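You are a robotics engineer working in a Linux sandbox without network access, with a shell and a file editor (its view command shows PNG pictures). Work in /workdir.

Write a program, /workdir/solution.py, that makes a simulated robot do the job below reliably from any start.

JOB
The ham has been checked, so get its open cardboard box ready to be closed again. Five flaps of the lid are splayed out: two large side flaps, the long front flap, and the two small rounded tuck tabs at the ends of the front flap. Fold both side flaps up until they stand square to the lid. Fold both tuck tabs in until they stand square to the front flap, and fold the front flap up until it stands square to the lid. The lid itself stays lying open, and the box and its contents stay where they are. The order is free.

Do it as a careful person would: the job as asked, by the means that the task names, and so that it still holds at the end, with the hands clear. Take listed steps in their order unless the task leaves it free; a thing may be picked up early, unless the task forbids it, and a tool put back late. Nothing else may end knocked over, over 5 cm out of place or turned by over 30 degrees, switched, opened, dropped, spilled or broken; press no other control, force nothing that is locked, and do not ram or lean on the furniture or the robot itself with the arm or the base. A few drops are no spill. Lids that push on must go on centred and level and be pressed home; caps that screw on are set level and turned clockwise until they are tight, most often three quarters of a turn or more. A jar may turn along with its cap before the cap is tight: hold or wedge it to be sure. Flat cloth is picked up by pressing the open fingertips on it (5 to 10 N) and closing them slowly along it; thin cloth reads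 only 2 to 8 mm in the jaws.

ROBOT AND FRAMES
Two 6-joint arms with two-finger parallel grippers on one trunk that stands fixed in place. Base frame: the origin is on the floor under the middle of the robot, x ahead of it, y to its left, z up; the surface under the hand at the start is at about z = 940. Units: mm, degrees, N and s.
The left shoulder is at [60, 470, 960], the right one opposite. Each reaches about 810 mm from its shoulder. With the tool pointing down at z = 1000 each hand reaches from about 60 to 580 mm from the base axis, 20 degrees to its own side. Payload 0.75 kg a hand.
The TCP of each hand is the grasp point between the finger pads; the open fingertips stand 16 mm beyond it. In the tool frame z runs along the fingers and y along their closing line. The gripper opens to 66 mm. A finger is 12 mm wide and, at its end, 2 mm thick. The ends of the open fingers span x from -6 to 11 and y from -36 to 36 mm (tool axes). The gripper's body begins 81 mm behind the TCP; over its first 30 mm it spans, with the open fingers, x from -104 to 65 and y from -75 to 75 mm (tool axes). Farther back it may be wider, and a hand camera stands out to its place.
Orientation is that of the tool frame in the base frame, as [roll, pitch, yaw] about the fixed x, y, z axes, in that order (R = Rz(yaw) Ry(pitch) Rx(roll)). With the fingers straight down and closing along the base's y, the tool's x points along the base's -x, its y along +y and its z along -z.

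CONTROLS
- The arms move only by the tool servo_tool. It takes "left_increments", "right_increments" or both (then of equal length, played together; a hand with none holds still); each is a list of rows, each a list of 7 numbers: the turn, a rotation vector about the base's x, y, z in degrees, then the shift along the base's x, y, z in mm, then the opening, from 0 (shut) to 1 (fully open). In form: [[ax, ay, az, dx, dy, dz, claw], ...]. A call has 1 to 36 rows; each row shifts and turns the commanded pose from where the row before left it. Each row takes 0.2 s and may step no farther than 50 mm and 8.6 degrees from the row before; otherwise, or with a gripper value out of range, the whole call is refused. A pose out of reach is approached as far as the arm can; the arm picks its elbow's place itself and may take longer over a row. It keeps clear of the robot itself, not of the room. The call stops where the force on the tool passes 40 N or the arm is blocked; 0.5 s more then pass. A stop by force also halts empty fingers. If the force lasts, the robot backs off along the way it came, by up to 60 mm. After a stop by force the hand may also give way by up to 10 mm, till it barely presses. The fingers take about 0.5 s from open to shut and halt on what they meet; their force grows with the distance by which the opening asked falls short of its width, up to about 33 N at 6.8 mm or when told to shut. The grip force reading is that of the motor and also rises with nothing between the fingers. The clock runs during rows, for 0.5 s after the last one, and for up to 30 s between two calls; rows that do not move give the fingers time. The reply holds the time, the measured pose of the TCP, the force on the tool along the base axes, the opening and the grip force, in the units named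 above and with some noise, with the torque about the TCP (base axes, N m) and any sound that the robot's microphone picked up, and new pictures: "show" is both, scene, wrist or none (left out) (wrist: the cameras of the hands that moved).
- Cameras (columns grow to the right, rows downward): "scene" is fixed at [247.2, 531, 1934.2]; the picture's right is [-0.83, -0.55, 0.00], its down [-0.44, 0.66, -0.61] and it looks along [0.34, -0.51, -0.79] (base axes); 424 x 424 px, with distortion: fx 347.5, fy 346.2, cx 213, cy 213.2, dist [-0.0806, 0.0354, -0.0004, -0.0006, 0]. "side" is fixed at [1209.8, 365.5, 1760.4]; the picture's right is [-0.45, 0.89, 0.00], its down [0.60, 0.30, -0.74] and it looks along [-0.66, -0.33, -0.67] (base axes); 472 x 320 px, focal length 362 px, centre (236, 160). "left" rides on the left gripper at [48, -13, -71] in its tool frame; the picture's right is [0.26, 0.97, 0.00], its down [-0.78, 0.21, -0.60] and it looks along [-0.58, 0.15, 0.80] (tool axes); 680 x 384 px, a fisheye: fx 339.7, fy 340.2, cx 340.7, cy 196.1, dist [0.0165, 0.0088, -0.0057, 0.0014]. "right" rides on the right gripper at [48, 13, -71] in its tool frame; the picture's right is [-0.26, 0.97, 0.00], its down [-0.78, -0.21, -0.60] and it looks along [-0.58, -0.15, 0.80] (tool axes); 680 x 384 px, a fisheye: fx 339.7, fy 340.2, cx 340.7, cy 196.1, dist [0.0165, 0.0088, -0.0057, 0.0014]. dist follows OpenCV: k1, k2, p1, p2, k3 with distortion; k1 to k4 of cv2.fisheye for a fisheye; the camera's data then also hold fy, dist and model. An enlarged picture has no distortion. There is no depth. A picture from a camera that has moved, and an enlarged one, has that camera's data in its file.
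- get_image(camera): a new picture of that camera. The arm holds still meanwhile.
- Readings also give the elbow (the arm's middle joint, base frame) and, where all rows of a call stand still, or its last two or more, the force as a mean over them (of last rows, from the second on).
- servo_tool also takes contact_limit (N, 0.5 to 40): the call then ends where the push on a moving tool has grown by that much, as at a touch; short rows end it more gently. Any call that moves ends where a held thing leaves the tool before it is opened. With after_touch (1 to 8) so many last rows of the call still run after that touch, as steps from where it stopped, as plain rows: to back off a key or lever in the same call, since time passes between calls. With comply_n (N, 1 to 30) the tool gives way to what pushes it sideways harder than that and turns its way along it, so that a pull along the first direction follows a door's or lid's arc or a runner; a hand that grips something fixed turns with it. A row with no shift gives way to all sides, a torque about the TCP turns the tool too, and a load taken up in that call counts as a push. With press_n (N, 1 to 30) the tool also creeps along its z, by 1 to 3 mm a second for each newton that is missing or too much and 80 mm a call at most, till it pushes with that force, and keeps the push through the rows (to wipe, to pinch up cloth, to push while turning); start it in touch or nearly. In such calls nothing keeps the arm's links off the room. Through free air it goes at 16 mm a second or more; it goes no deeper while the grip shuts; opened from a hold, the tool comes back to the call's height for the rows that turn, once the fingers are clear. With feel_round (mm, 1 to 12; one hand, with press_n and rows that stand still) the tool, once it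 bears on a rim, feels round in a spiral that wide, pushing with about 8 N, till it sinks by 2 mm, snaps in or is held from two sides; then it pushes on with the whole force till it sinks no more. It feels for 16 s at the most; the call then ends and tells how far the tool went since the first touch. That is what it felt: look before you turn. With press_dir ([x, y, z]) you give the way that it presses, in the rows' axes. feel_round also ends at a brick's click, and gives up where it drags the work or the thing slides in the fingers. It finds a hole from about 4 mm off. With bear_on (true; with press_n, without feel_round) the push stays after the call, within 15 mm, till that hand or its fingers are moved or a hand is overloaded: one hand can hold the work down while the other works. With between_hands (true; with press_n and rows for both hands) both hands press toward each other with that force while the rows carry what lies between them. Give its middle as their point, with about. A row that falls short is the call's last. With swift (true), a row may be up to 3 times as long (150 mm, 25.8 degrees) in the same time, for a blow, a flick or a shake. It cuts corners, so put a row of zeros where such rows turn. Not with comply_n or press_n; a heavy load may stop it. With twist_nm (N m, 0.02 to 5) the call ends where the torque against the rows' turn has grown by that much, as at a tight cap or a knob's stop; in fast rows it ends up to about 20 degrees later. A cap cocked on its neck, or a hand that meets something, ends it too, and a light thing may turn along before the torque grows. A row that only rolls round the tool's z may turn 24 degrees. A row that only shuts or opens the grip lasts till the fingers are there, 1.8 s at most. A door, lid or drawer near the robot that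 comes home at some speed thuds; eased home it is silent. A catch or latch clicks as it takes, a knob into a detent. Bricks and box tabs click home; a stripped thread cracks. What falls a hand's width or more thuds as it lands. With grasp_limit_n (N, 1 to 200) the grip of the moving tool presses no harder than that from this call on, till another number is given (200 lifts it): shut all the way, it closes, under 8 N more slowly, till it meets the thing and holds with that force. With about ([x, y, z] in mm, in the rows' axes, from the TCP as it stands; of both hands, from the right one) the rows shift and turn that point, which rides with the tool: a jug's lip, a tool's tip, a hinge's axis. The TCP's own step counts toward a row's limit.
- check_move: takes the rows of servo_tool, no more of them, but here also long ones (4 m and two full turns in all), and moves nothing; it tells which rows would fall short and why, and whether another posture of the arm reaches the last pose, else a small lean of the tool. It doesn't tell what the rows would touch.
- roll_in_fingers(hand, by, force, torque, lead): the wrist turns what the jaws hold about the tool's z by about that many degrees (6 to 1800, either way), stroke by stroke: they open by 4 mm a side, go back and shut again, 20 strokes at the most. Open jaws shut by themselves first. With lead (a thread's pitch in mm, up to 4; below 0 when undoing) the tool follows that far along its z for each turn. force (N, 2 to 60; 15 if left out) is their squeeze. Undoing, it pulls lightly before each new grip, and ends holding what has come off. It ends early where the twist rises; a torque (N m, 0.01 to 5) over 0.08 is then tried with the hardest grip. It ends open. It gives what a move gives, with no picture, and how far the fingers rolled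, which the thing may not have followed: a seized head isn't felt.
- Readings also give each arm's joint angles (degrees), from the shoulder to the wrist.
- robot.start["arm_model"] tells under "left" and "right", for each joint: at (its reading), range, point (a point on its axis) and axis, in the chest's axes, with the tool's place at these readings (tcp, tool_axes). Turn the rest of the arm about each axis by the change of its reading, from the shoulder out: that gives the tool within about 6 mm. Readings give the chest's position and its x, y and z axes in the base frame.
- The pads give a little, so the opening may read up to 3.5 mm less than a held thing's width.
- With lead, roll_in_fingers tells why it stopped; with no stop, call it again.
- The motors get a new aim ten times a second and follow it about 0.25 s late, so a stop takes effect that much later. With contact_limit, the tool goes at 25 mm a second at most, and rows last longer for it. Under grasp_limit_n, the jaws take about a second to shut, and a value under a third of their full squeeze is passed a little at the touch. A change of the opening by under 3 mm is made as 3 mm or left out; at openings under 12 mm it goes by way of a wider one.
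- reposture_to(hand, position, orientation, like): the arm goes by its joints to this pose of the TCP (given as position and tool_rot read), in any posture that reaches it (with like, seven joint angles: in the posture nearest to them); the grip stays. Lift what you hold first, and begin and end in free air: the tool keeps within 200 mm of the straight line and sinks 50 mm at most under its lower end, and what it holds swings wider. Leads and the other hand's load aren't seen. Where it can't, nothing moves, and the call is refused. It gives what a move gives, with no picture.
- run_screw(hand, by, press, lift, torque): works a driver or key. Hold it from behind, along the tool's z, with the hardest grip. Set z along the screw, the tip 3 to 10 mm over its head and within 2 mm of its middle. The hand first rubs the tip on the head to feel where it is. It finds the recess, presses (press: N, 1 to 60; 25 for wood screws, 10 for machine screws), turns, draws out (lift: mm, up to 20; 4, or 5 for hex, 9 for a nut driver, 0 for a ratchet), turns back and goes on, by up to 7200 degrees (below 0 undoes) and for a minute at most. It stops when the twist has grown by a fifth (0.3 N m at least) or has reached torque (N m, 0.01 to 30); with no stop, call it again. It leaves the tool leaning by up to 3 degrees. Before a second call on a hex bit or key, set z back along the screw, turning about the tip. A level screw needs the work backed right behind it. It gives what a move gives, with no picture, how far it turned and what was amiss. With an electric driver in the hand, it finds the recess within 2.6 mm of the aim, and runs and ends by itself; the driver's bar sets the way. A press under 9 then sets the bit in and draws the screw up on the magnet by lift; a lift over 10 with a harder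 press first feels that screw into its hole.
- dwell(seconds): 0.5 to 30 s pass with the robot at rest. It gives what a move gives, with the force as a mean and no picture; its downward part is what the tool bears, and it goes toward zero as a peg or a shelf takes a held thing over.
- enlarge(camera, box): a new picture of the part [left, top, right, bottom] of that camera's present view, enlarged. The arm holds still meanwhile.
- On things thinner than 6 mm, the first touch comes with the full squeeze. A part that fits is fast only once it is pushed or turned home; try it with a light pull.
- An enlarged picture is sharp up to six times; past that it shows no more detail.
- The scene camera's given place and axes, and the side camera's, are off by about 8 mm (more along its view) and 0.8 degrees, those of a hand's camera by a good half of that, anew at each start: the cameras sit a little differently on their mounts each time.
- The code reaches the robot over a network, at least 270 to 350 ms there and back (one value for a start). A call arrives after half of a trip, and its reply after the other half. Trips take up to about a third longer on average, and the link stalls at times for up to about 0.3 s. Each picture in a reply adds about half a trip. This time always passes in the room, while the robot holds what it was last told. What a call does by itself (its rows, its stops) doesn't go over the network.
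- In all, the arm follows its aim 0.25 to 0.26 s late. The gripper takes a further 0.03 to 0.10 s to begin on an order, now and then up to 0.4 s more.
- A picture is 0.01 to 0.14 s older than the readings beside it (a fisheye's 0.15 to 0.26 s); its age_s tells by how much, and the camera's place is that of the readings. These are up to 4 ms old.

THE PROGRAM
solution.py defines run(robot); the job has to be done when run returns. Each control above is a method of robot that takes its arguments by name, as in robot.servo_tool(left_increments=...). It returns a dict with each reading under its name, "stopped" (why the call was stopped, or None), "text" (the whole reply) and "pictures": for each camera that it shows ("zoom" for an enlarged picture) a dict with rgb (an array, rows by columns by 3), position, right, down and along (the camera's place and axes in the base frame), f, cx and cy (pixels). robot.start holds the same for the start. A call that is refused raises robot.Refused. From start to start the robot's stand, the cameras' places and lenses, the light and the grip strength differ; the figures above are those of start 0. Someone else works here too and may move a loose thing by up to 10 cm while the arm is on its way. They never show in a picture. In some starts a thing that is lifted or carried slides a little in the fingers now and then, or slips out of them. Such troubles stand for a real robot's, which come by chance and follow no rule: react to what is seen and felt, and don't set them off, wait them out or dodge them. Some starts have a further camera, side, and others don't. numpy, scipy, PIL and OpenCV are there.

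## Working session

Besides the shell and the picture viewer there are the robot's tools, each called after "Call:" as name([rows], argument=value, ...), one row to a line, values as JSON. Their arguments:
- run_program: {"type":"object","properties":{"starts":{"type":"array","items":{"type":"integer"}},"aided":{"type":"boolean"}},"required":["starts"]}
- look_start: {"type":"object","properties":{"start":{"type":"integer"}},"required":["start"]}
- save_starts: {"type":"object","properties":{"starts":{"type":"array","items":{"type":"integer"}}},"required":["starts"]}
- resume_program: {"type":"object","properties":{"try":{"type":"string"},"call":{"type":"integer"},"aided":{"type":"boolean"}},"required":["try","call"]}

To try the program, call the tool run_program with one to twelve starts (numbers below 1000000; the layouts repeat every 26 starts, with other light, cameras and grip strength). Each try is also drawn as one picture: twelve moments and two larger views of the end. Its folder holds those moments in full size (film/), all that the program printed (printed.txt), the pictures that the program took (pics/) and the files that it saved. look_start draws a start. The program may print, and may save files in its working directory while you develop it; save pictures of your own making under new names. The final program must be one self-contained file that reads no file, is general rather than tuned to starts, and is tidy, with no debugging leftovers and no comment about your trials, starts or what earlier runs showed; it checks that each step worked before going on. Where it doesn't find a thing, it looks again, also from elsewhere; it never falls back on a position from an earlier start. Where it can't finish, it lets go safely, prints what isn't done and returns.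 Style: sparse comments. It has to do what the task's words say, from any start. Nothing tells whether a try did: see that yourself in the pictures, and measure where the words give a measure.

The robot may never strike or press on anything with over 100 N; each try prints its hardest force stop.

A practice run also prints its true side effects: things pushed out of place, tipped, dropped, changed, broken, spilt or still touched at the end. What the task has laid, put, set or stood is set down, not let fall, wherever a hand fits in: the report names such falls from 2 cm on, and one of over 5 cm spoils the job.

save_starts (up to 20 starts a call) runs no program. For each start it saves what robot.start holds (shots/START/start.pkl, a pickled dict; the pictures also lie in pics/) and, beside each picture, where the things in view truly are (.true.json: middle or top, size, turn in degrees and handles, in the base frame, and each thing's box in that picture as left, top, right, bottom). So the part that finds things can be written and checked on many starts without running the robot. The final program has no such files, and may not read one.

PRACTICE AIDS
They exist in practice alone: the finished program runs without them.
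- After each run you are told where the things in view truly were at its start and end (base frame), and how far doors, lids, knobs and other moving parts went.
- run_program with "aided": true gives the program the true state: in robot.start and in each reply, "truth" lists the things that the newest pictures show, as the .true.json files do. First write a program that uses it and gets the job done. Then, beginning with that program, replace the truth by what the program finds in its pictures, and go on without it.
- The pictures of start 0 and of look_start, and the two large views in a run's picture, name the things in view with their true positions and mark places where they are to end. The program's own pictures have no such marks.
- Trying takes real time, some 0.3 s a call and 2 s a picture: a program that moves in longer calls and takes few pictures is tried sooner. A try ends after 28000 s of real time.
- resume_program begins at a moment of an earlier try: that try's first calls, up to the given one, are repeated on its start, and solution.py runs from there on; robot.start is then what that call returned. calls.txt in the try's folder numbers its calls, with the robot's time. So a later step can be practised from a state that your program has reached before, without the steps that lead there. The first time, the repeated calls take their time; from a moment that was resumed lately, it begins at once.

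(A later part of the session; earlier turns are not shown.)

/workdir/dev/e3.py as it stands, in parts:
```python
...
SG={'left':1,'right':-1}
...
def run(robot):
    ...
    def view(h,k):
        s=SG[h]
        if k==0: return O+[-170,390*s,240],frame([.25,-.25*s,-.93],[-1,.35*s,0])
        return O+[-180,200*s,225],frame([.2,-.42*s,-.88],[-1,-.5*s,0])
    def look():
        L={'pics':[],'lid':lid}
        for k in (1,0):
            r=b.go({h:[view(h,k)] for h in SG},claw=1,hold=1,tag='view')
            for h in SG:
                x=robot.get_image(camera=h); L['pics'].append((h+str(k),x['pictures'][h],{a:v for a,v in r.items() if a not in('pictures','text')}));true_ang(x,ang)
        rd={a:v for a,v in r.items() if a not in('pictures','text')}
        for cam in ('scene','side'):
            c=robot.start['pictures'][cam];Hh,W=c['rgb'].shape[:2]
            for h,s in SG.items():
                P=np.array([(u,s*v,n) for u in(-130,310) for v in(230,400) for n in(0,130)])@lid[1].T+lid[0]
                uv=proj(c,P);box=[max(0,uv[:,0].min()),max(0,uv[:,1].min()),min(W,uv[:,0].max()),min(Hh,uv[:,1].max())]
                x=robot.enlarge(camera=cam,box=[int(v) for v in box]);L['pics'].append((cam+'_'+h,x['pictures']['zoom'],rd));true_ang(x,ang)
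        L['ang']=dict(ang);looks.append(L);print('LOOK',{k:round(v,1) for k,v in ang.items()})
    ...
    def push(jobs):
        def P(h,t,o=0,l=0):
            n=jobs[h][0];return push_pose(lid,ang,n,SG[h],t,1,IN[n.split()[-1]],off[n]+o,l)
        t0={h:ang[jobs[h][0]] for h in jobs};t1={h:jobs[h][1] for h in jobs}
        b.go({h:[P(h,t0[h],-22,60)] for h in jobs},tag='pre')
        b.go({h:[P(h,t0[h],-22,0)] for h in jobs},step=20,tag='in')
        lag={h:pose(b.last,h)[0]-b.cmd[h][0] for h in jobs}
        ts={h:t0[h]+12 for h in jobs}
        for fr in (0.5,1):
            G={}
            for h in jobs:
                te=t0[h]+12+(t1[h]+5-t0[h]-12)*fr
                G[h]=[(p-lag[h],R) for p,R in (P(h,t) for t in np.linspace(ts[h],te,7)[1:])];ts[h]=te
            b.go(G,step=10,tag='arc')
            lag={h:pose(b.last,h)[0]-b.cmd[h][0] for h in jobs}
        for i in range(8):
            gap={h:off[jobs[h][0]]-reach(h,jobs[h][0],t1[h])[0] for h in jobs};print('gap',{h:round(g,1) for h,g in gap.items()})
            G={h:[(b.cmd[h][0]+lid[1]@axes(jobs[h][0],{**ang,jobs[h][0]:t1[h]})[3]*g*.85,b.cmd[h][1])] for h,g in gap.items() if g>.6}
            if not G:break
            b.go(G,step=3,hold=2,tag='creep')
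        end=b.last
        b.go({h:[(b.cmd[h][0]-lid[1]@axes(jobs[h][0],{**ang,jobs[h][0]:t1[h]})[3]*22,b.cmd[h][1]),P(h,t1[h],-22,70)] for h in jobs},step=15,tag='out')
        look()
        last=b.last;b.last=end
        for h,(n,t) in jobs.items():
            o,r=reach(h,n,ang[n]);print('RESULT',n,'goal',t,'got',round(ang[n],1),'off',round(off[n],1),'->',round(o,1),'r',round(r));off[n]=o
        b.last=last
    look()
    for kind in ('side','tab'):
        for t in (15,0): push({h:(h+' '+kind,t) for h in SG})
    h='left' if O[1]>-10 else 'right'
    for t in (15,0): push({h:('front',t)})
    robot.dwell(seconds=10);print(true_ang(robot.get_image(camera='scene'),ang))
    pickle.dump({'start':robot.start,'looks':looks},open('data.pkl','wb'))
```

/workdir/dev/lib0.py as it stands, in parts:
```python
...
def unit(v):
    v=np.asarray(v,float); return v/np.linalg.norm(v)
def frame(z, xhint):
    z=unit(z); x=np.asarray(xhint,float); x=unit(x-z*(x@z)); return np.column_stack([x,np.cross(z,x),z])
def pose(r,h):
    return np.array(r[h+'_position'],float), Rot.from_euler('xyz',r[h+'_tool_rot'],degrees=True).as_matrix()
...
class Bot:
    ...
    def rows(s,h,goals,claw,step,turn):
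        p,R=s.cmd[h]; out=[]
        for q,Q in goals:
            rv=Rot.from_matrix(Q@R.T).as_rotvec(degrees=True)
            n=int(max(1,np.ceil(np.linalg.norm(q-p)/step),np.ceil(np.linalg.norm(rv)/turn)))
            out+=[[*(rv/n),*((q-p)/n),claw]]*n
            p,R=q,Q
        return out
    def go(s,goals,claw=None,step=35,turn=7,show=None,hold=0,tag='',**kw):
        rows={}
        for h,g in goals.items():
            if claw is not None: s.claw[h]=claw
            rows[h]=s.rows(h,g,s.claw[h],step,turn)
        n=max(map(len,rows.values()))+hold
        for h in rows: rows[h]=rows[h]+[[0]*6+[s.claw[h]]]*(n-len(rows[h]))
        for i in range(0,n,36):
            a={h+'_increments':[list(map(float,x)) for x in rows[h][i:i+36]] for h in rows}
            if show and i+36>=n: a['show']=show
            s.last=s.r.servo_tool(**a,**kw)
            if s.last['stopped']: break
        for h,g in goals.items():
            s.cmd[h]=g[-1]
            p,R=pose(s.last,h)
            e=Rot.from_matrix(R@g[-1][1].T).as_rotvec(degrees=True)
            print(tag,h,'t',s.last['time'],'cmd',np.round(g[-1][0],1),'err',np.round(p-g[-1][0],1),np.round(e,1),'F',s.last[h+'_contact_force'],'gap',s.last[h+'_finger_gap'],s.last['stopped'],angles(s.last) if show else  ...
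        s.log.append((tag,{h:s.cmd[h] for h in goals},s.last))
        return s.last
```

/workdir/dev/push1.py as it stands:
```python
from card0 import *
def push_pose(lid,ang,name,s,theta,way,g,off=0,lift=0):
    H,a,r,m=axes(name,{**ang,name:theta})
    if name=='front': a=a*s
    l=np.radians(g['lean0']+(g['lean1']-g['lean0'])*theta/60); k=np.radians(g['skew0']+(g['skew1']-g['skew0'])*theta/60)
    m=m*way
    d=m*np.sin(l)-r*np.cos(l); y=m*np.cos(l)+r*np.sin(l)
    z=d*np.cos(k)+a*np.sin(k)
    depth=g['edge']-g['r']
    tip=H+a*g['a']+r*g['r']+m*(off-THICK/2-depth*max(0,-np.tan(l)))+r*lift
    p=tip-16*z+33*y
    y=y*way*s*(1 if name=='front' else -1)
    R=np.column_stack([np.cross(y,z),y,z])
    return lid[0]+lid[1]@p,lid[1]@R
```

Call:
run_program(starts=[1], aided=true)

```text
start 1: the program ran to its end; ended at 175 s after 114 calls; force stops 0; side effects: none; picture: runs/007_start1/film.png
truly, at the start (base frame, mm): near side flap middle [762.0, 303.0, 1071.0], turned to 60.1 degrees (shut 0.0, open 80.0); far side flap middle [762.0, -403.0, 1071.0], turned to 60.1 degrees (shut 0.0, open 80.0); near tuck tab middle [561.0, 303.0, 1023.0], turned to 60.0 degrees (shut 0.0, open 80.0); far tuck tab middle [561.0, -403.0, 1023.0], turned to 60.0 degrees (shut 0.0, open 80.0); front flap middle [552.0, -50.0, 999.0], turned to 20.8 degrees (shut 90.0, open 21.0)
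truly, at the end (base frame, mm): near side flap middle [761.0, 248.0, 1136.0], turned to -1.3 degrees (shut 0.0, open 80.0); far side flap middle [761.0, -347.0, 1136.0], turned to -1.6 degrees (shut 0.0, open 80.0); near tuck tab middle [653.0, 257.0, 1121.0], turned to -4.3 degrees (shut 0.0, open 80.0); far tuck tab middle [637.0, -324.0, 1121.0], turned to -48.7 degrees (shut 0.0, open 80.0); front flap middle [605.0, -50.0, 1127.0], turned to 93.8 degrees (shut 90.0, open 21.0)
truly, parts that move: near side flap turns from 0 (shut) to 80 (open) degrees: 60.1 at the start, -1.3 to 60.1 on the way, -1.3 at the end; far side flap turns from 0 (shut) to 80 (open) degrees: 60.1 at the start, -2.5 to 60.1 on the way, -1.6 at the end; near tuck tab turns from 0 (shut) to 80 (open) degrees: 60 at the start, -4.5 to 60.2 on the way, -4.3 at the end; far tuck tab turns from 0 (shut) to 80 (open) degrees: 60 at the start, -48.7 to 60.2 on the way, -48.7 at the end; front flap turns from 90 (shut) to 21 (open) degrees: 20.8 at the start, 20.7 to 93.8 on the way, 93.8 at the end; box lid turns from 0 (shut) to 197 (open) degrees: 196.8 at the start, 183.7 to 200.6 on the way, 184.3 at the end
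md [ 437.   150.5 1220. ] err [  4.6  18.2 -16.2] [-4.6  1.9 -0.5] F [-12.5, 8.2, -10.7] gap 66.1 None 
view right t 127.5 cmd [ 437.  -249.5 1220. ] err [  4.3 -15.9 -39.1] [5.6 5.5 2.6] F [18.7, 5.4, 13.3] gap 66.1 None 
view left t 131.2 cmd [ 447.   340.5 1235. ] err [ 13.4  12.6 -28.1] [-2.9  6.5 -0.4] F [14.2, -4.1, 6.4] gap 66.1 None 
view right t 131.2 cmd [ 447.  -439.5 1235. ] err [ -3.3 -15.5 -29.7] [2.2 8.4 1.6] F [-17.3, 3.1, -17.3] gap 66.1 None 
LOOK {'left side': -1.2, 'right side': -1.6, 'left tab': -4.4, 'right tab': -46.2, 'front': 1.7, 'lid': 183.9}
RESULT front goal 15 got 1.7 off 0.0 -> -26.8 r 112
pre right t 138.1 cmd [ 526.2 -250.9 1166.6] err [ -3.3 -18.8 -29.9] [-4.   5.6 -5.9] F [4.2, 1.5, 6.4] gap 66.1 None 
in right t 139.8 cmd [ 545.3 -250.9 1109.7] err [ -4.4 -15.7 -26.2] [-3.9  5.  -5.4] F [0.9, 2.2, 6.6] gap 66.1 None 
arc right t 142.3 cmd [ 558.5 -235.2 1134.6] err [ -4.6 -16.  -33.6] [-3.9  5.2 -5.3] F [-15.2, -9.1, -7.3] gap 66.1 None 
arc right t 144.3 cmd [ 565.4 -234.9 1146.9] err [ -4.7 -15.9 -34.4] [-4.3  5.2 -5.4] F [-15.9, -9.0, -9.2] gap 66.1 None 
gap {'right': np.float64(11.7)}
creep right t 146.5 cmd [ 575.  -234.9 1149.7] err [ -4.5 -15.3 -33.9] [-4.2  5.3 -5.4] F [-17.6, -8.3, -9.5] gap 65.8 None 
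gap {'right': np.float64(1.4)}
creep right t 147.9 cmd [ 576.1 -234.9 1150.1] err [ -5.4 -15.2 -34.1] [-4.1  5.3 -5.4] F [-15.7, -8.2, -6.2] gap 65.8 None 
gap {'right': np.float64(1.2)}
creep right t 149.4 cmd [ 577.  -234.9 1150.4] err [ -5.7 -14.7 -33. ] [-4.   5.3 -5.4] F [-21.0, -10.7, -9.1] gap 65.5 None 
gap {'right': np.float64(0.2)}
out right t 151.4 cmd [ 527.6 -250.9 1179. ] err [  5.2 -13.7 -45.2] [-5.   6.  -5.6] F [14.4, 8.3, 4.4] gap 66.1 None 
view left t 156.6 cmd [ 437.   150.5 1220. ] err [  5.   16.9 -18.5] [-4.7  1.8 -0.3] F [-4.8, 4.0, -2.0] gap 66.1 None 
view right t 156.6 cmd [ 437.  -249.5 1220. ] err [  5.5 -15.2 -41.1] [5.9 5.7 2.6] F [17.8, 6.2, 12.9] gap 66.1 None 
view left t 160.2 cmd [ 447.   340.5 1235. ] err [ 17.5  12.  -33.2] [-2.8  7.  -0.5] F [1.7, -1.3, -7.4] gap 66.1 None 
view right t 160.2 cmd [ 447.  -439.5 1235. ] err [ -2.1 -17.1 -31.8] [2.2 8.3 1.6] F [-16.0, 3.4, -15.8] gap 66.1 None 
LOOK {'left side': -1.3, 'right side': -1.6, 'left tab': -4.3, 'right tab': -48.7, 'front': -3.8, 'lid': 184.3}
RESULT front goal 0 got -3.8 off -26.8 -> -33.5 r 98
{'left side': -1.3, 'right side': -1.6, 'left tab': -4.3, 'right tab': -48.7, 'front': -3.799999999999997, 'lid': 184.3}
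```

```bash
cd /workdir; cut -c1-170 runs/007_start1/printed.txt | head -150
```

```text
view left t 3.2 cmd [ 437.   150.5 1220. ] err [ 1.2  2.3 -1.8] [ 0.5 -0.2  0.5] F [-16.9, 12.7, -19.2] gap 66.1 None 
view right t 3.2 cmd [ 437.  -249.5 1220. ] err [-1.9 -2.9 -4.5] [-1.   0.6 -0.2] F [-15.1, -7.9, -13.9] gap 66.1 None 
view left t 6.8 cmd [ 447.   340.5 1235. ] err [  7.   -3.7 -13. ] [0.1 1.4 0.2] F [20.2, -6.5, 14.6] gap 66.1 None 
view right t 6.8 cmd [ 447.  -439.5 1235. ] err [  5.2  -0.4 -12.1] [0.3 1.7 0. ] F [13.1, -0.8, 9.0] gap 66.1 None 
LOOK {'left side': 60.1, 'right side': 60.1, 'left tab': 60.0, 'right tab': 60.0, 'front': 69.2, 'lid': 196.8}
pre left t 12.6 cmd [ 676.5  395.5 1110.4] err [-4.2 -4.2 -7.1] [0.6 1.3 0.4] F [-25.1, -4.2, -3.8] gap 66.1 None 
pre right t 12.6 cmd [ 676.5 -494.5 1110.4] err [-10.    2.5   2.6] [-3.1  0.9 -0.2] F [-13.5, 5.2, -0.4] gap 66.1 None 
in left t 14.0 cmd [ 685.2  343.5 1081.8] err [-1.9  0.6 -3. ] [0.3 0.5 0.5] F [2.6, 0.8, 5.7] gap 66.1 None 
in right t 14.0 cmd [ 685.2 -442.5 1081.8] err [ -8.   -1.1 -25.2] [-2.2  3.8 -0.2] F [22.2, -7.4, -0.4] gap 66.1 None 
arc left t 15.8 cmd [ 675.1  315.  1120.4] err [ 10.2  19.1 -46. ] [-3.9  4.6 -4.1] F [30.4, 4.4, 2.8] gap 66.1 None 
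arc right t 15.8 cmd [ 681.2 -413.5 1142.6] err [ -1.5 -24.7 -31.6] [2.2 3.5 6.4] F [-13.2, 3.1, -1.2] gap 66.1 None 
arc left t 18.9 cmd [ 654.7  254.8 1184.2] err [ 15.   16.8 -45.5] [-2.8  4.4 -4.2] F [28.1, -0.3, 5.3] gap 66.1 None 
arc right t 18.9 cmd [ 666.4 -348.2 1169.8] err [  1.9 -24.8 -53.2] [2.5 6.  6.7] F [28.7, -4.6, 6.2] gap 66.1 None 
gap {'left': np.float64(1.9), 'right': np.float64(9.4)}
creep left t 20.9 cmd [ 654.6  253.2 1184.6] err [ 14.8  17.1 -45.7] [-2.7  4.4 -4. ] F [24.7, 0.1, 4.8] gap 66.1 None 
creep right t 20.9 cmd [ 665.8 -340.5 1171.8] err [  2.5 -23.6 -55.6] [2.4 6.4 6.7] F [7.5, -2.9, -4.0] gap 66.1 None 
gap {'left': np.float64(0.7), 'right': np.float64(1.0)}
creep left t 22.4 cmd [ 654.5  252.6 1184.8] err [ 14.5  16.2 -45.5] [-2.7  4.4 -4. ] F [24.1, 0.7, 4.1] gap 66.1 None 
creep right t 22.4 cmd [ 665.7 -339.7 1172. ] err [  2.4 -24.2 -54.9] [2.4 6.3 6.7] F [6.9, -2.8, -2.4] gap 66.1 None 
gap {'left': np.float64(-0.9), 'right': np.float64(0.5)}
out left t 24.4 cmd [ 646.   304.3 1199.5] err [ 14.3  13.3 -42.4] [-3.1  4.2 -4. ] F [25.8, -1.9, 5.3] gap 66.1 None 
out right t 24.4 cmd [ 646.  -403.3 1199.5] err [  4.8 -20.9 -53.3] [3.1 6.7 6.9] F [-0.7, 1.6, -8.7] gap 66.1 None 
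view left t 27.0 cmd [ 437.   150.5 1220. ] err [  3.6  16.  -16.6] [-4.9  1.7 -0.3] F [-16.1, 10.7, -16.9] gap 66.1 None 
view right t 27.0 cmd [ 437.  -249.5 1220. ] err [  4.5 -23.  -40.7] [5.9 6.  2. ] F [7.8, 1.0, -0.8] gap 66.1 None 
view left t 30.7 cmd [ 447.   340.5 1235. ] err [ 14.5   9.5 -31.2] [-2.6  7.1 -0.4] F [3.3, -2.6, -5.8] gap 66.1 None 
view right t 30.7 cmd [ 447.  -439.5 1235. ] err [ -1.8 -19.3 -26.2] [2.1 8.5 1.4] F [-18.7, 3.5, -18.2] gap 66.1 None 
LOOK {'left side': 17.4, 'right side': 13.0, 'left tab': 60.1, 'right tab': 60.1, 'front': 69.2, 'lid': 194.6}
RESULT left side goal 15 got 17.4 off 0.0 -> 4.6 r 89
RESULT right side goal 15 got 13.0 off 0.0 -> -2.9 r 68
pre left t 36.3 cmd [ 649.3  303.8 1189.2] err [  1.9  14.3 -17.3] [-2.5  2.3 -4.5] F [-1.6, -0.1, 3.8] gap 66.1 None 
pre right t 36.3 cmd [ 648.3 -397.9 1191.5] err [ -2.8 -21.3 -28.3] [1.5 4.  6.7] F [4.3, -3.1, 6.9] gap 66.1 None 
in left t 38.0 cmd [ 665.8  285.8 1134.4] err [  5.2  17.5 -15. ] [-2.8  2.  -4. ] F [2.2, 2.2, 4.6] gap 66.1 None 
in right t 38.0 cmd [ 665.2 -384.4 1135.5] err [ -6.3 -23.4 -26.4] [1.7 3.4 6.8] F [1.7, -2.5, 6.5] gap 66.1 None 
arc left t 40.8 cmd [ 658.7  247.  1155.8] err [ 11.5  16.7 -40.5] [-2.9  4.  -4.2] F [16.0, 0.1, 1.1] gap 66.1 None 
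arc right t 40.8 cmd [ 670.4 -343.3 1166. ] err [  2.8 -24.5 -52.5] [2.5 6.1 7. ] F [28.3, -4.7, 5.0] gap 66.1 None 
arc left t 43.2 cmd [ 651.  225. 1183.] err [ 14.4  15.2 -46. ] [-2.5  4.5 -4.1] F [22.2, -1.9, 2.6] gap 66.1 None 
arc right t 43.2 cmd [ 659.8 -323.7 1194.4] err [  5.  -22.5 -50.6] [2.2 6.1 6.9] F [26.0, -3.0, 6.7] gap 66.1 None 
gap {'left': np.float64(1.6), 'right': np.float64(0.7)}
creep left t 44.8 cmd [ 651.   223.7 1183. ] err [ 13.7  14.8 -46. ] [-2.5  4.5 -4.1] F [18.4, -1.9, 2.7] gap 66.1 None 
creep right t 44.8 cmd [ 659.8 -323.  1194.4] err [  4.8 -23.1 -50.5] [2.2 6.2 6.9] F [12.3, -1.3, -0.1] gap 66.1 None 
gap {'left': np.float64(-0.1), 'right': np.float64(0.6)}
creep right t 46.3 cmd [ 659.8 -322.5 1194.4] err [  4.8 -22.8 -50. ] [2.2 6.1 6.9] F [23.9, -1.6, 6.1] gap 66.1 None 
gap {'left': np.float64(-0.2), 'right': np.float64(-0.2)}
out left t 48.0 cmd [ 642.   254.3 1209. ] err [ 14.9  12.3 -48.5] [-2.5  4.4 -4.3] F [5.0, -1.4, -6.6] gap 66.1 None 
out right t 48.0 cmd [ 642.  -360.8 1209. ] err [  5.5 -19.9 -47.6] [2.5 6.  7. ] F [24.1, -1.7, 6.9] gap 66.1 None 
view left t 50.9 cmd [ 437.   150.5 1220. ] err [ 10.6  16.4 -26.1] [-4.4  2.5  0. ] F [-8.0, 4.3, -10.0] gap 66.1 None 
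view right t 50.9 cmd [ 437.  -249.5 1220. ] err [  3.9 -20.  -40.6] [5.8 6.4 2.2] F [6.1, 1.1, -1.6] gap 66.1 None 
view left t 54.4 cmd [ 447.   340.5 1235. ] err [ 12.8  10.9 -29.6] [-3.   6.6 -0.4] F [20.8, -3.5, 15.5] gap 66.1 None 
view right t 54.4 cmd [ 447.  -439.5 1235. ] err [ -3.6 -18.2 -27.1] [1.9 8.3 1.5] F [-17.5, 3.6, -18.2] gap 66.1 None 
LOOK {'left side': -1.2, 'right side': -2.5, 'left tab': 60.2, 'right tab': 60.2, 'front': 69.2, 'lid': 196.5}
RESULT left side goal 0 got -1.2 off 4.6 -> 3.0 r 86
RESULT right side goal 0 got -2.5 off -2.9 -> -6.7 r 92
pre left t 60.8 cmd [ 566.2  396.1 1082.8] err [  2.7  15.  -15.7] [-3.8  1.3 -3.2] F [-0.3, -1.2, 5.1] gap 66.1 None 
pre right t 60.8 cmd [ 566.2 -495.1 1082.8] err [ -7.7 -20.8 -27.7] [4.3 1.8 6.7] F [0.3, 0.5, 4.4] gap 66.1 None 
in left t 62.3 cmd [ 564.2  344.  1053.1] err [  3.9  17.4 -16.5] [-4.1  1.1 -3. ] F [1.5, 2.1, 4.1] gap 66.1 None 
in right t 62.3 cmd [ 564.2 -443.  1053.1] err [ -4.2 -24.9 -43.9] [5.2 3.6 6.5] F [17.5, -8.7, -3.0] gap 66.1 None 
arc left t 65.6 cmd [ 562.6  300.5 1104.3] err [  7.7  16.4 -37.2] [-4.6  3.9 -2.7] F [2.2, 2.3, -7.5] gap 66.1 None 
arc right t 65.6 cmd [ 570.7 -392.  1131.7] err [ -0.5 -23.4 -48.4] [5.5 4.7 5.9] F [-0.4, -0.9, -7.3] gap 66.1 None 
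arc left t 68.1 cmd [ 560.3  265.  1143.9] err [  9.6  18.1 -39.2] [-4.3  4.6 -2.4] F [0.3, 1.8, -6.4] gap 66.1 None 
arc right t 68.1 cmd [ 568.5 -357.  1155.1] err [  0.8 -23.1 -49. ] [5.1 6.1 5.5] F [-0.1, -1.5, -7.6] gap 66.1 None 
gap {'left': np.float64(4.5), 'right': np.float64(2.0)}
creep left t 69.8 cmd [ 560.3  261.3 1144.8] err [  9.   17.1 -37.2] [-4.2  4.5 -2.6] F [-0.8, 2.5, -6.1] gap 66.1 None 
creep right t 69.8 cmd [ 568.5 -355.4 1155.5] err [  1.1 -23.2 -47.7] [5.  5.9 5.5] F [-1.1, -1.6, -6.1] gap 66.1 None 
gap {'left': np.float64(-0.7), 'right': np.float64(0.1)}
out left t 71.9 cmd [ 572.4  313.  1170.3] err [  2.6  13.3 -19. ] [-4.3  2.1 -2.5] F [-19.2, -2.0, -8.2] gap 66.1 None 
out right t 71.9 cmd [ 572.4 -412.  1170.3] err [ -3.4 -18.5 -31.8] [4.8 4.2 5.7] F [-20.9, 6.9, -9.3] gap 66.1 None 
view left t 74.7 cmd [ 437.   150.5 1220. ] err [  6.   16.7 -18.3] [-5.   1.7 -0.2] F [-17.5, 10.6, -17.1] gap 66.1 None 
view right t 74.7 cmd [ 437.  -249.5 1220. ] err [  3.5 -18.4 -39.9] [5.8 6.2 2. ] F [0.0, -1.7, -8.6] gap 66.1 None 
view left t 78.3 cmd [ 447.   340.5 1235. ] err [ 13.   12.4 -30.2] [-2.8  6.9 -0.3] F [10.3, -2.6, 2.4] gap 66.1 None 
view right t 78.3 cmd [ 447.  -439.5 1235. ] err [ -3.5 -16.6 -26.1] [2.1 8.3 1.7] F [-15.2, 2.8, -13.9] gap 66.1 None 
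LOOK {'left side': -1.2, 'right side': -2.5, 'left tab': 19.9, 'right tab': -12.5, 'front': 69.2, 'lid': 193.9}
RESULT left tab goal 15 got 19.9 off 0.0 -> 7.0 r 74
RESULT right tab goal 15 got -12.5 off 0.0 -> -34.6 r 66
pre left t 84.1 cmd [ 571.5  315.8 1157.9] err [  4.9  15.9 -14.9] [-3.9  2.  -2.9] F [0.9, -0.7, 5.2] gap 66.1 None 
pre right t 84.1 cmd [ 572.9 -370.6 1178. ] err [ -2.9 -23.2 -26. ] [4.  5.  4.5] F [4.1, -2.3, 7.5] gap 66.1 None 
in left t 85.8 cmd [ 567.6  295.3 1101.7] err [  7.6  18.8 -18.9] [-4.3  2.5 -2.4] F [5.3, 1.4, 5.8] gap 66.1 None 
in right t 85.8 cmd [ 568.8 -383.5 1119.5] err [ -0.  -20.3 -44.7] [4.5 7.1 5. ] F [22.8, -2.8, 4.9] gap 66.1 None 
arc left t 88.7 cmd [ 560.5  253.6 1128.4] err [  8.8  17.1 -39.1] [-4.1  4.6 -2.3] F [2.3, 1.4, -6.4] gap 66.1 None 
arc right t 88.7 cmd [ 568.1 -366.4 1153.8] err [  1.6 -18.6 -44. ] [4.5 6.4 5.1] F [14.4, -0.6, 3.8] gap 66.1 None 
arc left t 91.1 cmd [ 559.4  233.4 1150.1] err [  8.1  17.4 -29.7] [-4.   3.4 -2.2] F [-9.0, 2.2, -7.2] gap 66.1 None 
arc right t 91.1 cmd [ 566.3 -372.4 1151.3] err [  1.6 -18.5 -45.9] [4.5 6.2 5.5] F [22.9, -2.9, 6.5] gap 66.1 None 
gap {'left': np.float64(2.5), 'right': np.float64(1.8)}
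creep left t 92.6 cmd [ 559.4  231.3 1150.1] err [  7.1  17.6 -29.3] [-3.9  3.6 -2.3] F [-9.9, 2.4, -7.1] gap 66.1 None 
creep right t 92.6 cmd [ 566.3 -370.9 1151.3] err [  1.5 -20.1 -45.7] [4.5 6.1 5.5] F [18.2, -3.3, 3.4] gap 66.1 None 
gap {'left': np.float64(0.7), 'right': np.float64(2.0)}
creep left t 94.1 cmd [ 559.4  230.8 1150.1] err [  7.1  17.9 -28.8] [-3.9  3.5 -2.3] F [-7.5, 1.3, -5.6] gap 66.1 None 
creep right t 94.1 cmd [ 566.3 -369.2 1151.3] err [  1.9 -21.9 -45.2] [4.5 6.  5.4] F [21.4, -4.9, 4.6] gap 66.1 None 
gap {'left': np.float64(0.5), 'right': np.float64(2.1)}
creep right t 95.6 cmd [ 566.3 -367.4 1151.3] err [  1.9 -21.5 -45. ] [4.5 6.1 5.4] F [18.9, -4.0, 4.7] gap 66.1 None 
gap {'left': np.float64(0.4), 'right': np.float64(-0.1)}
out left t 97.7 cmd [ 573.   264.4 1180.1] err [  5.2  12.4 -20.4] [-4.   2.5 -2.3] F [-20.4, 1.1, -11.6] gap 66.1 None 
out right t 97.7 cmd [ 573.  -405.  1180.1] err [ -2.9 -19.5 -32.3] [4.7 5.  5.2] F [-22.6, 6.6, -12.2] gap 66.1 None 
view left t 100.1 cmd [ 437.   150.5 1220. ] err [ 10.    9.3 -34.7] [-4.   3.  -0.1] F [-2.2, 2.0, -8.6] gap 66.1 None 
view right t 100.1 cmd [ 437.  -249.5 1220. ] err [  2.4 -20.  -38.5] [6.1 6.3 2.1] F [-2.6, -1.8, -10.3] gap 66.1 None 
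view left t 103.6 cmd [ 447.   340.5 1235. ] err [ 12.7  12.3 -29.7] [-2.7  6.5 -0.4] F [10.3, -2.7, 2.5] gap 66.1 None 
view right t 103.6 cmd [ 447.  -439.5 1235. ] err [ -3.9 -16.6 -28.9] [2.1 8.4 1.7] F [-17.9, 3.4, -17.4] gap 66.1 None 
LOOK {'left side': -1.2, 'right side': -2.5, 'left tab': -4.5, 'right tab': -12.5, 'front': 69.3, 'lid': 194.5}
RESULT left tab goal 0 got -4.5 off 7.0 -> -0.2 r 87
RESULT right tab goal 0 got -12.5 off -34.6 -> -49.0 r 62
pre right t 110.7 cmd [ 453.4 -250.9 1007.9] err [ -3.1 -20.6 -23.4] [-2.1  4.8 -6.5] F [1.6, 1.7, 6.1] gap 66.1 None 
in right t 112.5 cmd [ 513.2 -250.9 1003.8] err [ -9.1 -18.4 -28.3] [-2.6  5.1 -6. ] F [-11.2, -5.4, 1.7] gap 65.8 None 
arc right t 116.4 cmd [ 533.1 -232.5 1094.5] err [ -4.  -14.6 -48.4] [-4.5  6.6 -5.7] F [-2.3, 0.0, -9.2] gap 65.8 None 
arc right t 119.1 cmd [ 565.1 -236.3 1158.8] err [ -4.5 -15.8 -31.9] [-3.9  5.2 -5.4] F [-15.9, -9.2, -7.7] gap 65.8 None 
gap {'right': np.float64(2.8)}
creep right t 120.5 cmd [ 567.1 -236.3 1160.1] err [ -4.1 -15.7 -32.2] [-4.   5.2 -5.4] F [-12.7, -7.2, -6.6] gap 65.8 None 
gap {'right': np.float64(0.3)}
out right t 122.4 cmd [ 513.3 -250.9 1163.3] err [  2.3 -16.1 -39.8] [-4.7  5.8 -6. ] F [14.2, 7.9, 4.5] gap 66.1 None 
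view left t 127.5 cmd [ 437.   150.5 1220. ] err [  4.6  18.2 -16.2] [-4.6  1.9 -0.5] F [-12.5, 8.2, -10.7] gap 66.1 None 
view right t 127.5 cmd [ 437.  -249.5 1220. ] err [  4.3 -15.9 -39.1] [5.6 5.5 2.6] F [18.7, 5.4, 13.3] gap 66.1 None 
view left t 131.2 cmd [ 447.   340.5 1235. ] err [ 13.4  12.6 -28.1] [-2.9  6.5 -0.4] F [14.2, -4.1, 6.4] gap 66.1 None 
view right t 131.2 cmd [ 447.  -439.5 1235. ] err [ -3.3 -15.5 -29.7] [2.2 8.4 1.6] F [-17.3, 3.1, -17.3] gap 66.1 None 
LOOK {'left side': -1.2, 'right side': -1.6, 'left tab': -4.4, 'right tab': -46.2, 'front': 1.7, 'lid': 183.9}
RESULT front goal 15 got 1.7 off 0.0 -> -26.8 r 112
pre right t 138.1 cmd [ 526.2 -250.9 1166.6] err [ -3.3 -18.8 -29.9] [-4.   5.6 -5.9] F [4.2, 1.5, 6.4] gap 66.1 None 
in right t 139.8 cmd [ 545.3 -250.9 1109.7] err [ -4.4 -15.7 -26.2] [-3.9  5.  -5.4] F [0.9, 2.2, 6.6] gap 66.1 None 
arc right t 142.3 cmd [ 558.5 -235.2 1134.6] err [ -4.6 -16.  -33.6] [-3.9  5.2 -5.3] F [-15.2, -9.1, -7.3] gap 66.1 None 
arc right t 144.3 cmd [ 565.4 -234.9 1146.9] err [ -4.7 -15.9 -34.4] [-4.3  5.2 -5.4] F [-15.9, -9.0, -9.2] gap 66.1 None 
gap {'right': np.float64(11.7)}
creep right t 146.5 cmd [ 575.  -234.9 1149.7] err [ -4.5 -15.3 -33.9] [-4.2  5.3 -5.4] F [-17.6, -8.3, -9.5] gap 65.8 None 
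gap {'right': np.float64(1.4)}
creep right t 147.9 cmd [ 576.1 -234.9 1150.1] err [ -5.4 -15.2 -34.1] [-4.1  5.3 -5.4] F [-15.7, -8.2, -6.2] gap 65.8 None 
gap {'right': np.float64(1.2)}
creep right t 149.4 cmd [ 577.  -234.9 1150.4] err [ -5.7 -14.7 -33. ] [-4.   5.3 -5.4] F [-21.0, -10.7, -9.1] gap 65.5 None 
gap {'right': np.float64(0.2)}
out right t 151.4 cmd [ 527.6 -250.9 1179. ] err [  5.2 -13.7 -45.2] [-5.   6.  -5.6] F [14.4, 8.3, 4.4] gap 66.1 None 
view left t 156.6 cmd [ 437.   150.5 1220. ] err [  5.   16.9 -18.5] [-4.7  1.8 -0.3] F [-4.8, 4.0, -2.0] gap 66.1 None 
view right t 156.6 cmd [ 437.  -249.5 1220. ] err [  5.5 -15.2 -41.1] [5.9 5.7 2.6] F [17.8, 6.2, 12.9] gap 66.1 None 
view left t 160.2 cmd [ 447.   340.5 1235. ] err [ 17.5  12.  -33.2] [-2.8  7.  -0.5] F [1.7, -1.3, -7.4] gap 66.1 None 
view right t 160.2 cmd [ 447.  -439.5 1235. ] err [ -2.1 -17.1 -31.8] [2.2 8.3 1.6] F [-16.0, 3.4, -15.8] gap 66.1 None 
LOOK {'left side': -1.3, 'right side': -1.6, 'left tab': -4.3, 'right tab': -48.7, 'front': -3.8, 'lid': 184.3}
RESULT front goal 0 got -3.8 off -26.8 -> -33.5 r 98
{'left side': -1.3, 'right side': -1.6, 'left tab': -4.3, 'right tab': -48.7, 'front': -3.799999999999997, 'lid': 184.3}
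```

View /workdir/runs/007_start1/film.png

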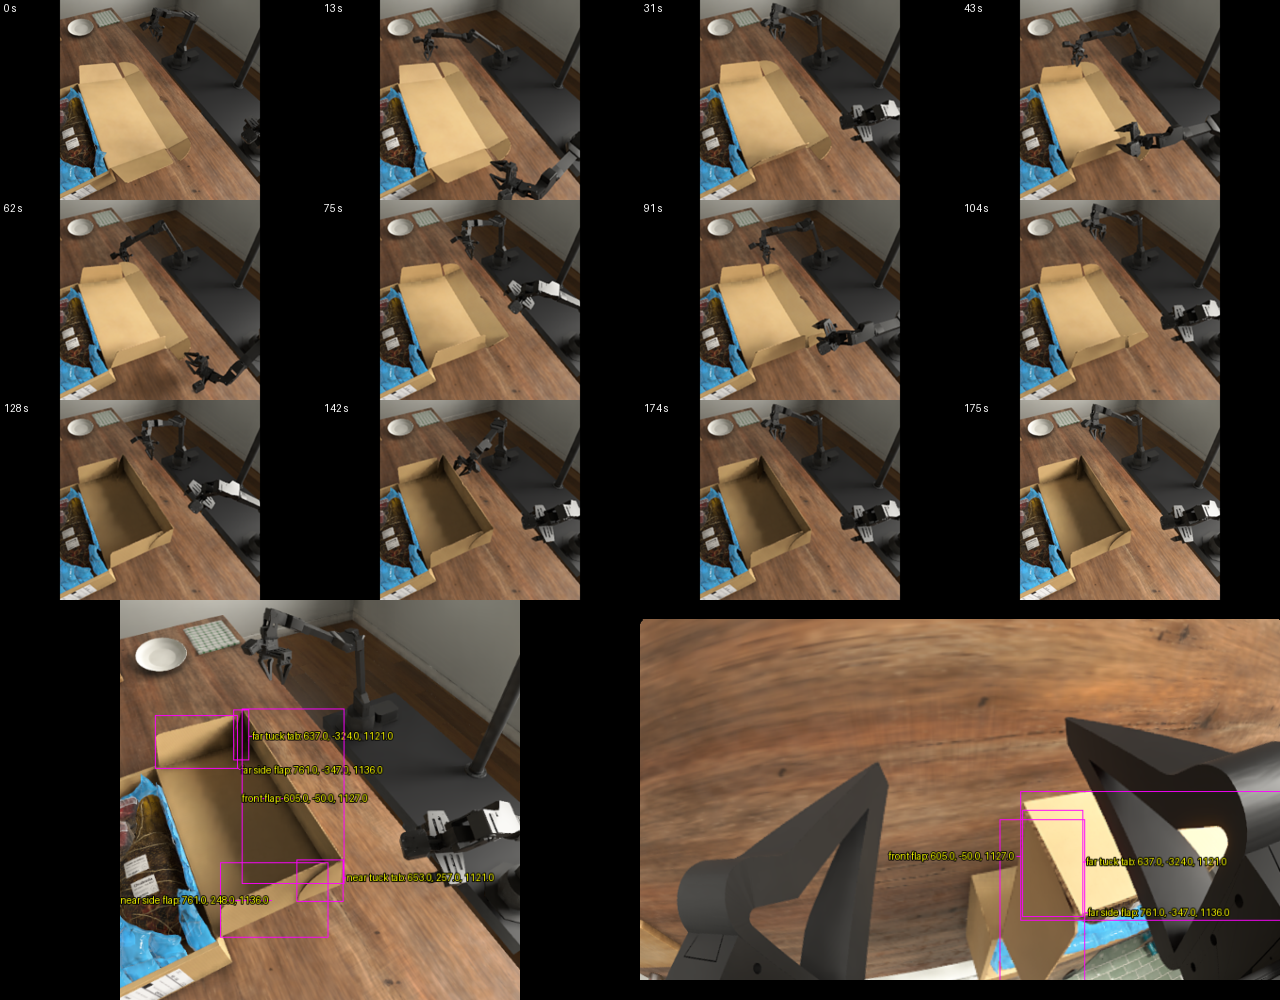

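```bash
cd /workdir; head -22 runs/007_start1/calls.txt; python3 - <<'EOF'
import re
s=open('/workdir/dev/lib0.py').read()
s=s.replace("            if s.last['stopped']: break","""            extra=[l for l in s.last['text'].split('\\n') if not l.startswith(('time','left_','right_','chest','left joints','right joints'))]
            if extra: print('EXTRA',len(a[h+'_increments']),extra,[k for k in s.last if k not in s.r.start])
            if s.last['stopped']: break""")
open('/workdir/dev/lib0.py','w').write(s)
s=open('/workdir/dev/e3.py').read()
s=s.replace("    def look():\n","    def look():\n        if not looks:\n            looks.append(0);b.go({h:[view(h,0)] for h in SG},claw=1,hold=1,tag='view');return\n        raise SystemExit\n")
s=s.replace("b.go(G,step=10,tag='arc')","print([np.round(np.array(b.rows(h,G[h],1,10,7)),1) for h in G]);print(b.go(G,step=10,tag='arc')['text']);return")
s=s.replace("    for kind in ('side','tab'):","    push({h:(h+' side',15) for h in SG});return\n    for kind in ('side','tab'):")
open('/workdir/dev/e4.py','w').write(s)
EOF
cat dev/lib0.py dev/card0.py > solution.py; sed 1d dev/push1.py >> solution.py; cat dev/e4.py >> solution.py
```

```text
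1 3.2 s servo_tool
2 3.6 s get_image
3 4.2 s get_image
4 6.8 s servo_tool
5 7.2 s get_image
6 7.7 s get_image
7 8.2 s enlarge
8 8.7 s enlarge
9 9.2 s enlarge
10 9.8 s enlarge
11 12.6 s servo_tool
12 14.0 s servo_tool
13 15.8 s servo_tool
14 18.9 s servo_tool
15 20.9 s servo_tool
16 22.4 s servo_tool
17 24.4 s servo_tool
18 27.0 s servo_tool
19 27.5 s get_image
20 28.0 s get_image
21 30.7 s servo_tool
22 31.0 s get_image
```

Call:
run_program(starts=[1], aided=true)

```text
start 1: the program ran to its end; ended at 9 s after 4 calls; force stops 0; side effects: box wing far is still touched; picture: runs/008_start1/film.png
truly, at the start (base frame, mm): near side flap middle [762.0, 303.0, 1071.0], turned to 60.1 degrees (shut 0.0, open 80.0); far side flap middle [762.0, -403.0, 1071.0], turned to 60.1 degrees (shut 0.0, open 80.0); near tuck tab middle [561.0, 303.0, 1023.0], turned to 60.0 degrees (shut 0.0, open 80.0); far tuck tab middle [561.0, -403.0, 1023.0], turned to 60.0 degrees (shut 0.0, open 80.0); front flap middle [552.0, -50.0, 999.0], turned to 20.8 degrees (shut 90.0, open 21.0)
truly, at the end (base frame, mm): near side flap middle [762.0, 303.0, 1072.0], turned to 60.1 degrees (shut 0.0, open 80.0); far side flap middle [759.0, -395.0, 1083.0], turned to 47.8 degrees (shut 0.0, open 80.0); near tuck tab middle [560.0, 303.0, 1027.0], turned to 60.0 degrees (shut 0.0, open 80.0); far tuck tab middle [560.0, -403.0, 1027.0], turned to 60.0 degrees (shut 0.0, open 80.0); front flap middle [551.0, -50.0, 1003.0], turned to 20.8 degrees (shut 90.0, open 21.0); small air cushion middle [946.0, 200.0, 1041.0]; box lid middle [766.0, -50.0, 1041.0], turned to 196.3 degrees (shut 0.0, open 197.0); clear document bag middle [858.0, 623.0, 942.0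], its own corners [[957.0, 530.0, 941.0], [952.0, 720.0, 941.0], [766.0, 715.0, 943.0], [771.0, 526.0, 943.0]], 100% lying open; delivery note middle [873.0, 623.0, 943.0], its own corners [[822.0, 697.0, 942.0], [822.0, 697.0, 942.0], [822.0, 697.0, 941.0], [822.0, 697.0, 942.0]], 27% lying open; narrow air cushion middle [931.0, -91.0, 1006.0]; short air cushion middle [1068.0, -330.0, 1003.0]; small ham pack middle [1045.0, -282.0, 1000.0], turned 180.0 degrees; folded air cushion middle [1093.0, 195.0, 1025.0]
truly, parts that move: near side flap turns from 0 (shut) to 80 (open) degrees: 60.1 at the start, 60.1 to 60.1 on the way, 60.1 at the end; far side flap turns from 0 (shut) to 80 (open) degrees: 60.1 at the start, 47.8 to 60.1 on the way, 47.8 at the end; near tuck tab turns from 0 (shut) to 80 (open) degrees: 60 at the start, 60 to 60 on the way, 60 at the end; far tuck tab turns from 0 (shut) to 80 (open) degrees: 60 at the start, 60 to 60 on the way, 60 at the end; front flap turns from 90 (shut) to 21 (open) degrees: 20.8 at the start, 20.8 to 20.8 on the way, 20.8 at the end; packing top drawer slides from 0 (shut) to 410 (open) mm: 0 at the start, 0 to 0 on the way, 0 at the end; box lid turns from 0 (shut) to 197 (open) degrees: 196.8 at the start, 196.3 to 196.8 on the way, 196.3 at the end
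 [-13.0, 3.6, -14.7] gap 66.1 None 
view right t 2.2 cmd [ 447.  -439.5 1235. ] err [-4.7  0.2 -1.8] [-0.   0.4 -0. ] F [-16.1, 1.3, -16.8] gap 66.1 None 
pre left t 4.9 cmd [ 676.5  395.5 1110.4] err [-4.6 -2.4 -5.8] [0.5 1.4 0.1] F [-24.4, -4.7, -5.2] gap 66.1 None 
pre right t 4.9 cmd [ 676.5 -494.5 1110.4] err [-1.   0.2 -5.8] [-0.4  0.8 -0.9] F [-9.5, 3.9, -0.4] gap 66.1 None 
in left t 6.4 cmd [ 685.2  343.5 1081.8] err [ 0.2  1.4 -3.1] [0.4 0.4 0.5] F [3.0, 0.4, 4.9] gap 66.1 None 
in right t 6.4 cmd [ 685.2 -442.5 1081.8] err [  1.6  -2.8 -28.5] [ 0.4  2.9 -0.6] F [34.2, -10.4, 2.9] gap 66.1 None 
[array([[-0.9,  0.5, -1.4, -0.9, -2.6,  5.2,  1. ],
       [-0.9,  0.5, -1.4, -0.9, -2.6,  5.2,  1. ],
       [ 1. , -0.5,  1.6, -2.3, -3.9,  6.3,  1. ],
       [ 1. , -0.5,  1.6, -2.2, -4.4,  6. ,  1. ],
       [ 1. , -0.6,  1.5, -2.1, -4.9,  5.7,  1. ],
       [ 1.1, -0.6,  1.5, -2. , -5.3,  5.3,  1. ],
       [ 1.1, -0.6,  1.5, -1.9, -5.7,  5. ,  1. ]]), array([[ 0.5,  0.2,  0.7, -0.8,  1.6,  9. ,  1. ],
       [ 0.5,  0.2,  0.7, -0.8,  1.6,  9. ,  1. ],
       [ 0.5,  0.2,  0.7, -0.8,  1.6,  9. ,  1. ],
       [ 0.5,  0.2,  0.7, -0.8,  1.6,  9. ,  1. ],
       [-1. , -0.5, -1.6, -2.3,  3.9,  6.3,  1. ],
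       [-1. , -0.5, -1.6, -2.2,  4.4,  6. ,  1. ],
       [-1. , -0.6, -1.5, -2.1,  4.9,  5.7,  1. ],
       [-1.1, -0.6, -1.5, -2. ,  5.3,  5.3,  1. ],
       [-1.1, -0.6, -1.5, -1.9,  5.7,  5. ,  1. ]])]
arc left t 9.0 cmd [ 673.   314.2 1120.5] err [  7.4   2.2 -28.4] [-0.1  2.6  0.5] F [28.2, 2.7, 2.9] gap 66.1 None 
arc right t 9.0 cmd [ 671.6 -411.8 1145.9] err [  6.4  -3.8 -28.7] [ 0.7  3.  -0.4] F [28.6, -7.5, 5.0] gap 66.1 None 
time: 9.0
left_position: [680.4, 316.4, 1092.1]
left_tool_rot: [-112.9, 23.7, -159.4]
left_contact_force: [28.2, 2.7, 2.9]
left_ft_torque: [-0.12, 0.16, -0.45]
left_finger_gap: 66.1
left_gripper_force: 0.1
left_joint angles: [-0.8, 36.5, 0.0, 54.0, 66.5, 62.5, -14.6]
left_elbow: [285.9, 473.1, 1166.0]
right_position: [678.0, -415.6, 1117.2]
right_tool_rot: [112.5, 23.1, 159.3]
right_contact_force: [28.6, -7.5, 5.0]
right_ft_torque: [0.1, 0.11, 0.27]
right_finger_gap: 66.1
right_gripper_force: 0.0
right_joint angles: [-11.6, 39.8, 0.0, 43.5, 66.6, 75.6, -11.7]
right_elbow: [293.0, -517.9, 1151.9]
left joints allow a turn about the tool's z of: [160.0, -190.0]
right joints allow a turn about the tool's z of: [180.0, -160.0]
chest position: [0.1, 0.0, 960.0]
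chest axes: [[1.0, 0.0, 0.0], [0.0, 1.0, 0.0], [0.0, 0.0, 1.0]]
```

```bash
cd /workdir; cat > solution.py <<'EOF'
def run(robot):
    print(robot.start['text']); print(robot.start['stopped'], list(robot.start))
EOF
```

```text
(no output)
```

Call:
resume_program(try="007_start1", call=13, aided=true)

```text
start 1: the program ran to its end; ended at 16 s after 0 calls; force stops 0; side effects: none; picture: runs/009_start1/film.png
truly, at the start (base frame, mm): near side flap middle [762.0, 303.0, 1071.0], turned to 60.1 degrees (shut 0.0, open 80.0); far side flap middle [762.0, -403.0, 1071.0], turned to 60.1 degrees (shut 0.0, open 80.0); near tuck tab middle [561.0, 303.0, 1023.0], turned to 60.0 degrees (shut 0.0, open 80.0); far tuck tab middle [561.0, -403.0, 1023.0], turned to 60.0 degrees (shut 0.0, open 80.0); front flap middle [552.0, -50.0, 999.0], turned to 20.8 degrees (shut 90.0, open 21.0)
truly, at the end (base frame, mm): near side flap middle [762.0, 303.0, 1072.0], turned to 60.1 degrees (shut 0.0, open 80.0); far side flap middle [761.0, -400.0, 1075.0], turned to 55.8 degrees (shut 0.0, open 80.0); near tuck tab middle [561.0, 303.0, 1025.0], turned to 60.0 degrees (shut 0.0, open 80.0); far tuck tab middle [560.0, -403.0, 1025.0], turned to 60.0 degrees (shut 0.0, open 80.0); front flap middle [552.0, -50.0, 1001.0], turned to 20.8 degrees (shut 90.0, open 21.0); small air cushion middle [946.0, 201.0, 1041.0]; clear document bag middle [858.0, 623.0, 942.0], its own corners [[957.0, 530.0, 941.0], [952.0, 720.0, 941.0], [766.0, 715.0, 943.0], [771.0, 526.0, 943.0]], 100% lying open; delivery note middle [873.0, 623.0, 943.0], its own corners [[822.0, 697.0, 942.0], [822.0, 697.0, 942.0], [822.0, 697.0, 941.0], [822.0, 697.0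, 942.0]], 27% lying open; box lid middle [766.0, -50.0, 1041.0], turned to 196.6 degrees (shut 0.0, open 197.0); short air cushion middle [1068.0, -330.0, 1003.0]; small ham pack middle [1045.0, -282.0, 1000.0], turned 180.0 degrees; narrow air cushion middle [931.0, -91.0, 1006.0]; folded air cushion middle [1093.0, 195.0, 1025.0]
truly, parts that move: near side flap turns from 0 (shut) to 80 (open) degrees: 60.1 at the start, 60.1 to 60.1 on the way, 60.1 at the end; far side flap turns from 0 (shut) to 80 (open) degrees: 60.1 at the start, 55.8 to 60.1 on the way, 55.8 at the end; near tuck tab turns from 0 (shut) to 80 (open) degrees: 60 at the start, 60 to 60 on the way, 60 at the end; far tuck tab turns from 0 (shut) to 80 (open) degrees: 60 at the start, 60 to 60 on the way, 60 at the end; front flap turns from 90 (shut) to 21 (open) degrees: 20.8 at the start, 20.8 to 20.8 on the way, 20.8 at the end; box lid turns from 0 (shut) to 197 (open) degrees: 196.8 at the start, 196.6 to 196.8 on the way, 196.6 at the end; packing top drawer slides from 0 (shut) to 410 (open) mm: 0 at the start, 0 to 0 on the way, 0 at the end; cutlery top drawer slides from 0 (shut) to 410 (open) mm: 0 at the start, 0 to 0 on the way, 0 at the end
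time: 15.8
left_position: [685.3, 333.8, 1074.5]
left_tool_rot: [-109.7, 20.5, -162.7]
left_contact_force: [31.5, 3.2, 2.2]
left_ft_torque: [-0.16, 0.16, -0.41]
left_finger_gap: 66.1
left_gripper_force: 0.1
left_joint angles: [-3.8, 42.9, 0.0, 47.3, 70.5, 70.4, -15.1]
left_elbow: [306.9, 486.0, 1138.9]
right_position: [679.6, -437.8, 1110.9]
right_tool_rot: [110.9, 22.1, 165.5]
right_contact_force: [-14.0, 2.7, -0.9]
right_ft_torque: [-0.11, -0.13, -0.32]
right_finger_gap: 66.1
right_gripper_force: 0.1
right_joint angles: [-14.6, 55.7, 0.0, 15.5, 69.2, 89.0, -3.2]
right_elbow: [331.9, -541.1, 1080.0]
right hand out of reach, approached as far as the arm can: row 4 (row 4: the arm is stretched; short by 5.0 mm and 0.0 degrees)
left joints allow a turn about the tool's z of: [160.0, -190.0]
right joints allow a turn about the tool's z of: [180.0, -170.0]
chest position: [0.1, 0.0, 960.0]
chest axes: [[1.0, 0.0, 0.0], [0.0, 1.0, 0.0], [0.0, 0.0, 1.0]]
None ['stopped', 'text', 'time', 'left_position', 'left_tool_rot', 'left_contact_force', 'left_ft_torque', 'left_finger_gap', 'left_gripper_force', 'left_joint angles', 'left_elbow', 'right_position', 'right_tool_rot', 'right_contact_force', 'right_ft_torque', 'right_finger_gap', 'right_gripper_force', 'right_joint angles', 'right_elbow', 'right hand out of reach, approached as far as the arm can', "left joints allow a turn about the tool's z of", "right joints allow a turn about the tool's z of", 'chest position', 'chest axes', 'truth', 'pictures', 'arm_model']
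```

```bash
cd /workdir; cat > dev/e5.py <<'EOF'
def proj(c,P):
    q=(P-c['position'])@np.column_stack([c['right'],c['down'],c['along']])
    return np.c_[c['f']*q[:,0]/q[:,2]+c['cx'],c['f']*q[:,1]/q[:,2]+c['cy']]
def run(robot):
    b=Bot(robot); c=robot.start['pictures']['scene']; out=[]
    p=np.array([430,300,1200.]); v=unit(c['position']-p)
    for i,(z,x) in enumerate([(np.cross(v,[0,1,0]),-v),(np.cross(v,[0,1,0]),[0,1,0]),(np.cross(v,[0,1,0]),[0,-1,0]),(v,[0,0,-1])]):
        z=unit(z); z=-z if (z[2]>0 and i<3) else z
        if i==2:
            b.go({'left':[(p,frame(z,-v))]})
        if i==3:
            b.go({'left':[(p,out[0][1][1])]})
        r=b.go({'left':[(p,frame(z,x))]},hold=2)
        P,R=pose(r,'left'); u=proj(c,np.array([P-60*R[:,2]]))[0]
        zz=robot.enlarge(camera='scene',box=[int(u[0]-50),int(u[1]-50),int(u[0]+50),int(u[1]+50)])['pictures']['zoom']
        out.append((zz,(P,R)))
    pickle.dump(out,open('g.pkl','wb'))
EOF
cat dev/lib0.py dev/e5.py > solution.py
```

```text
(no output)
```

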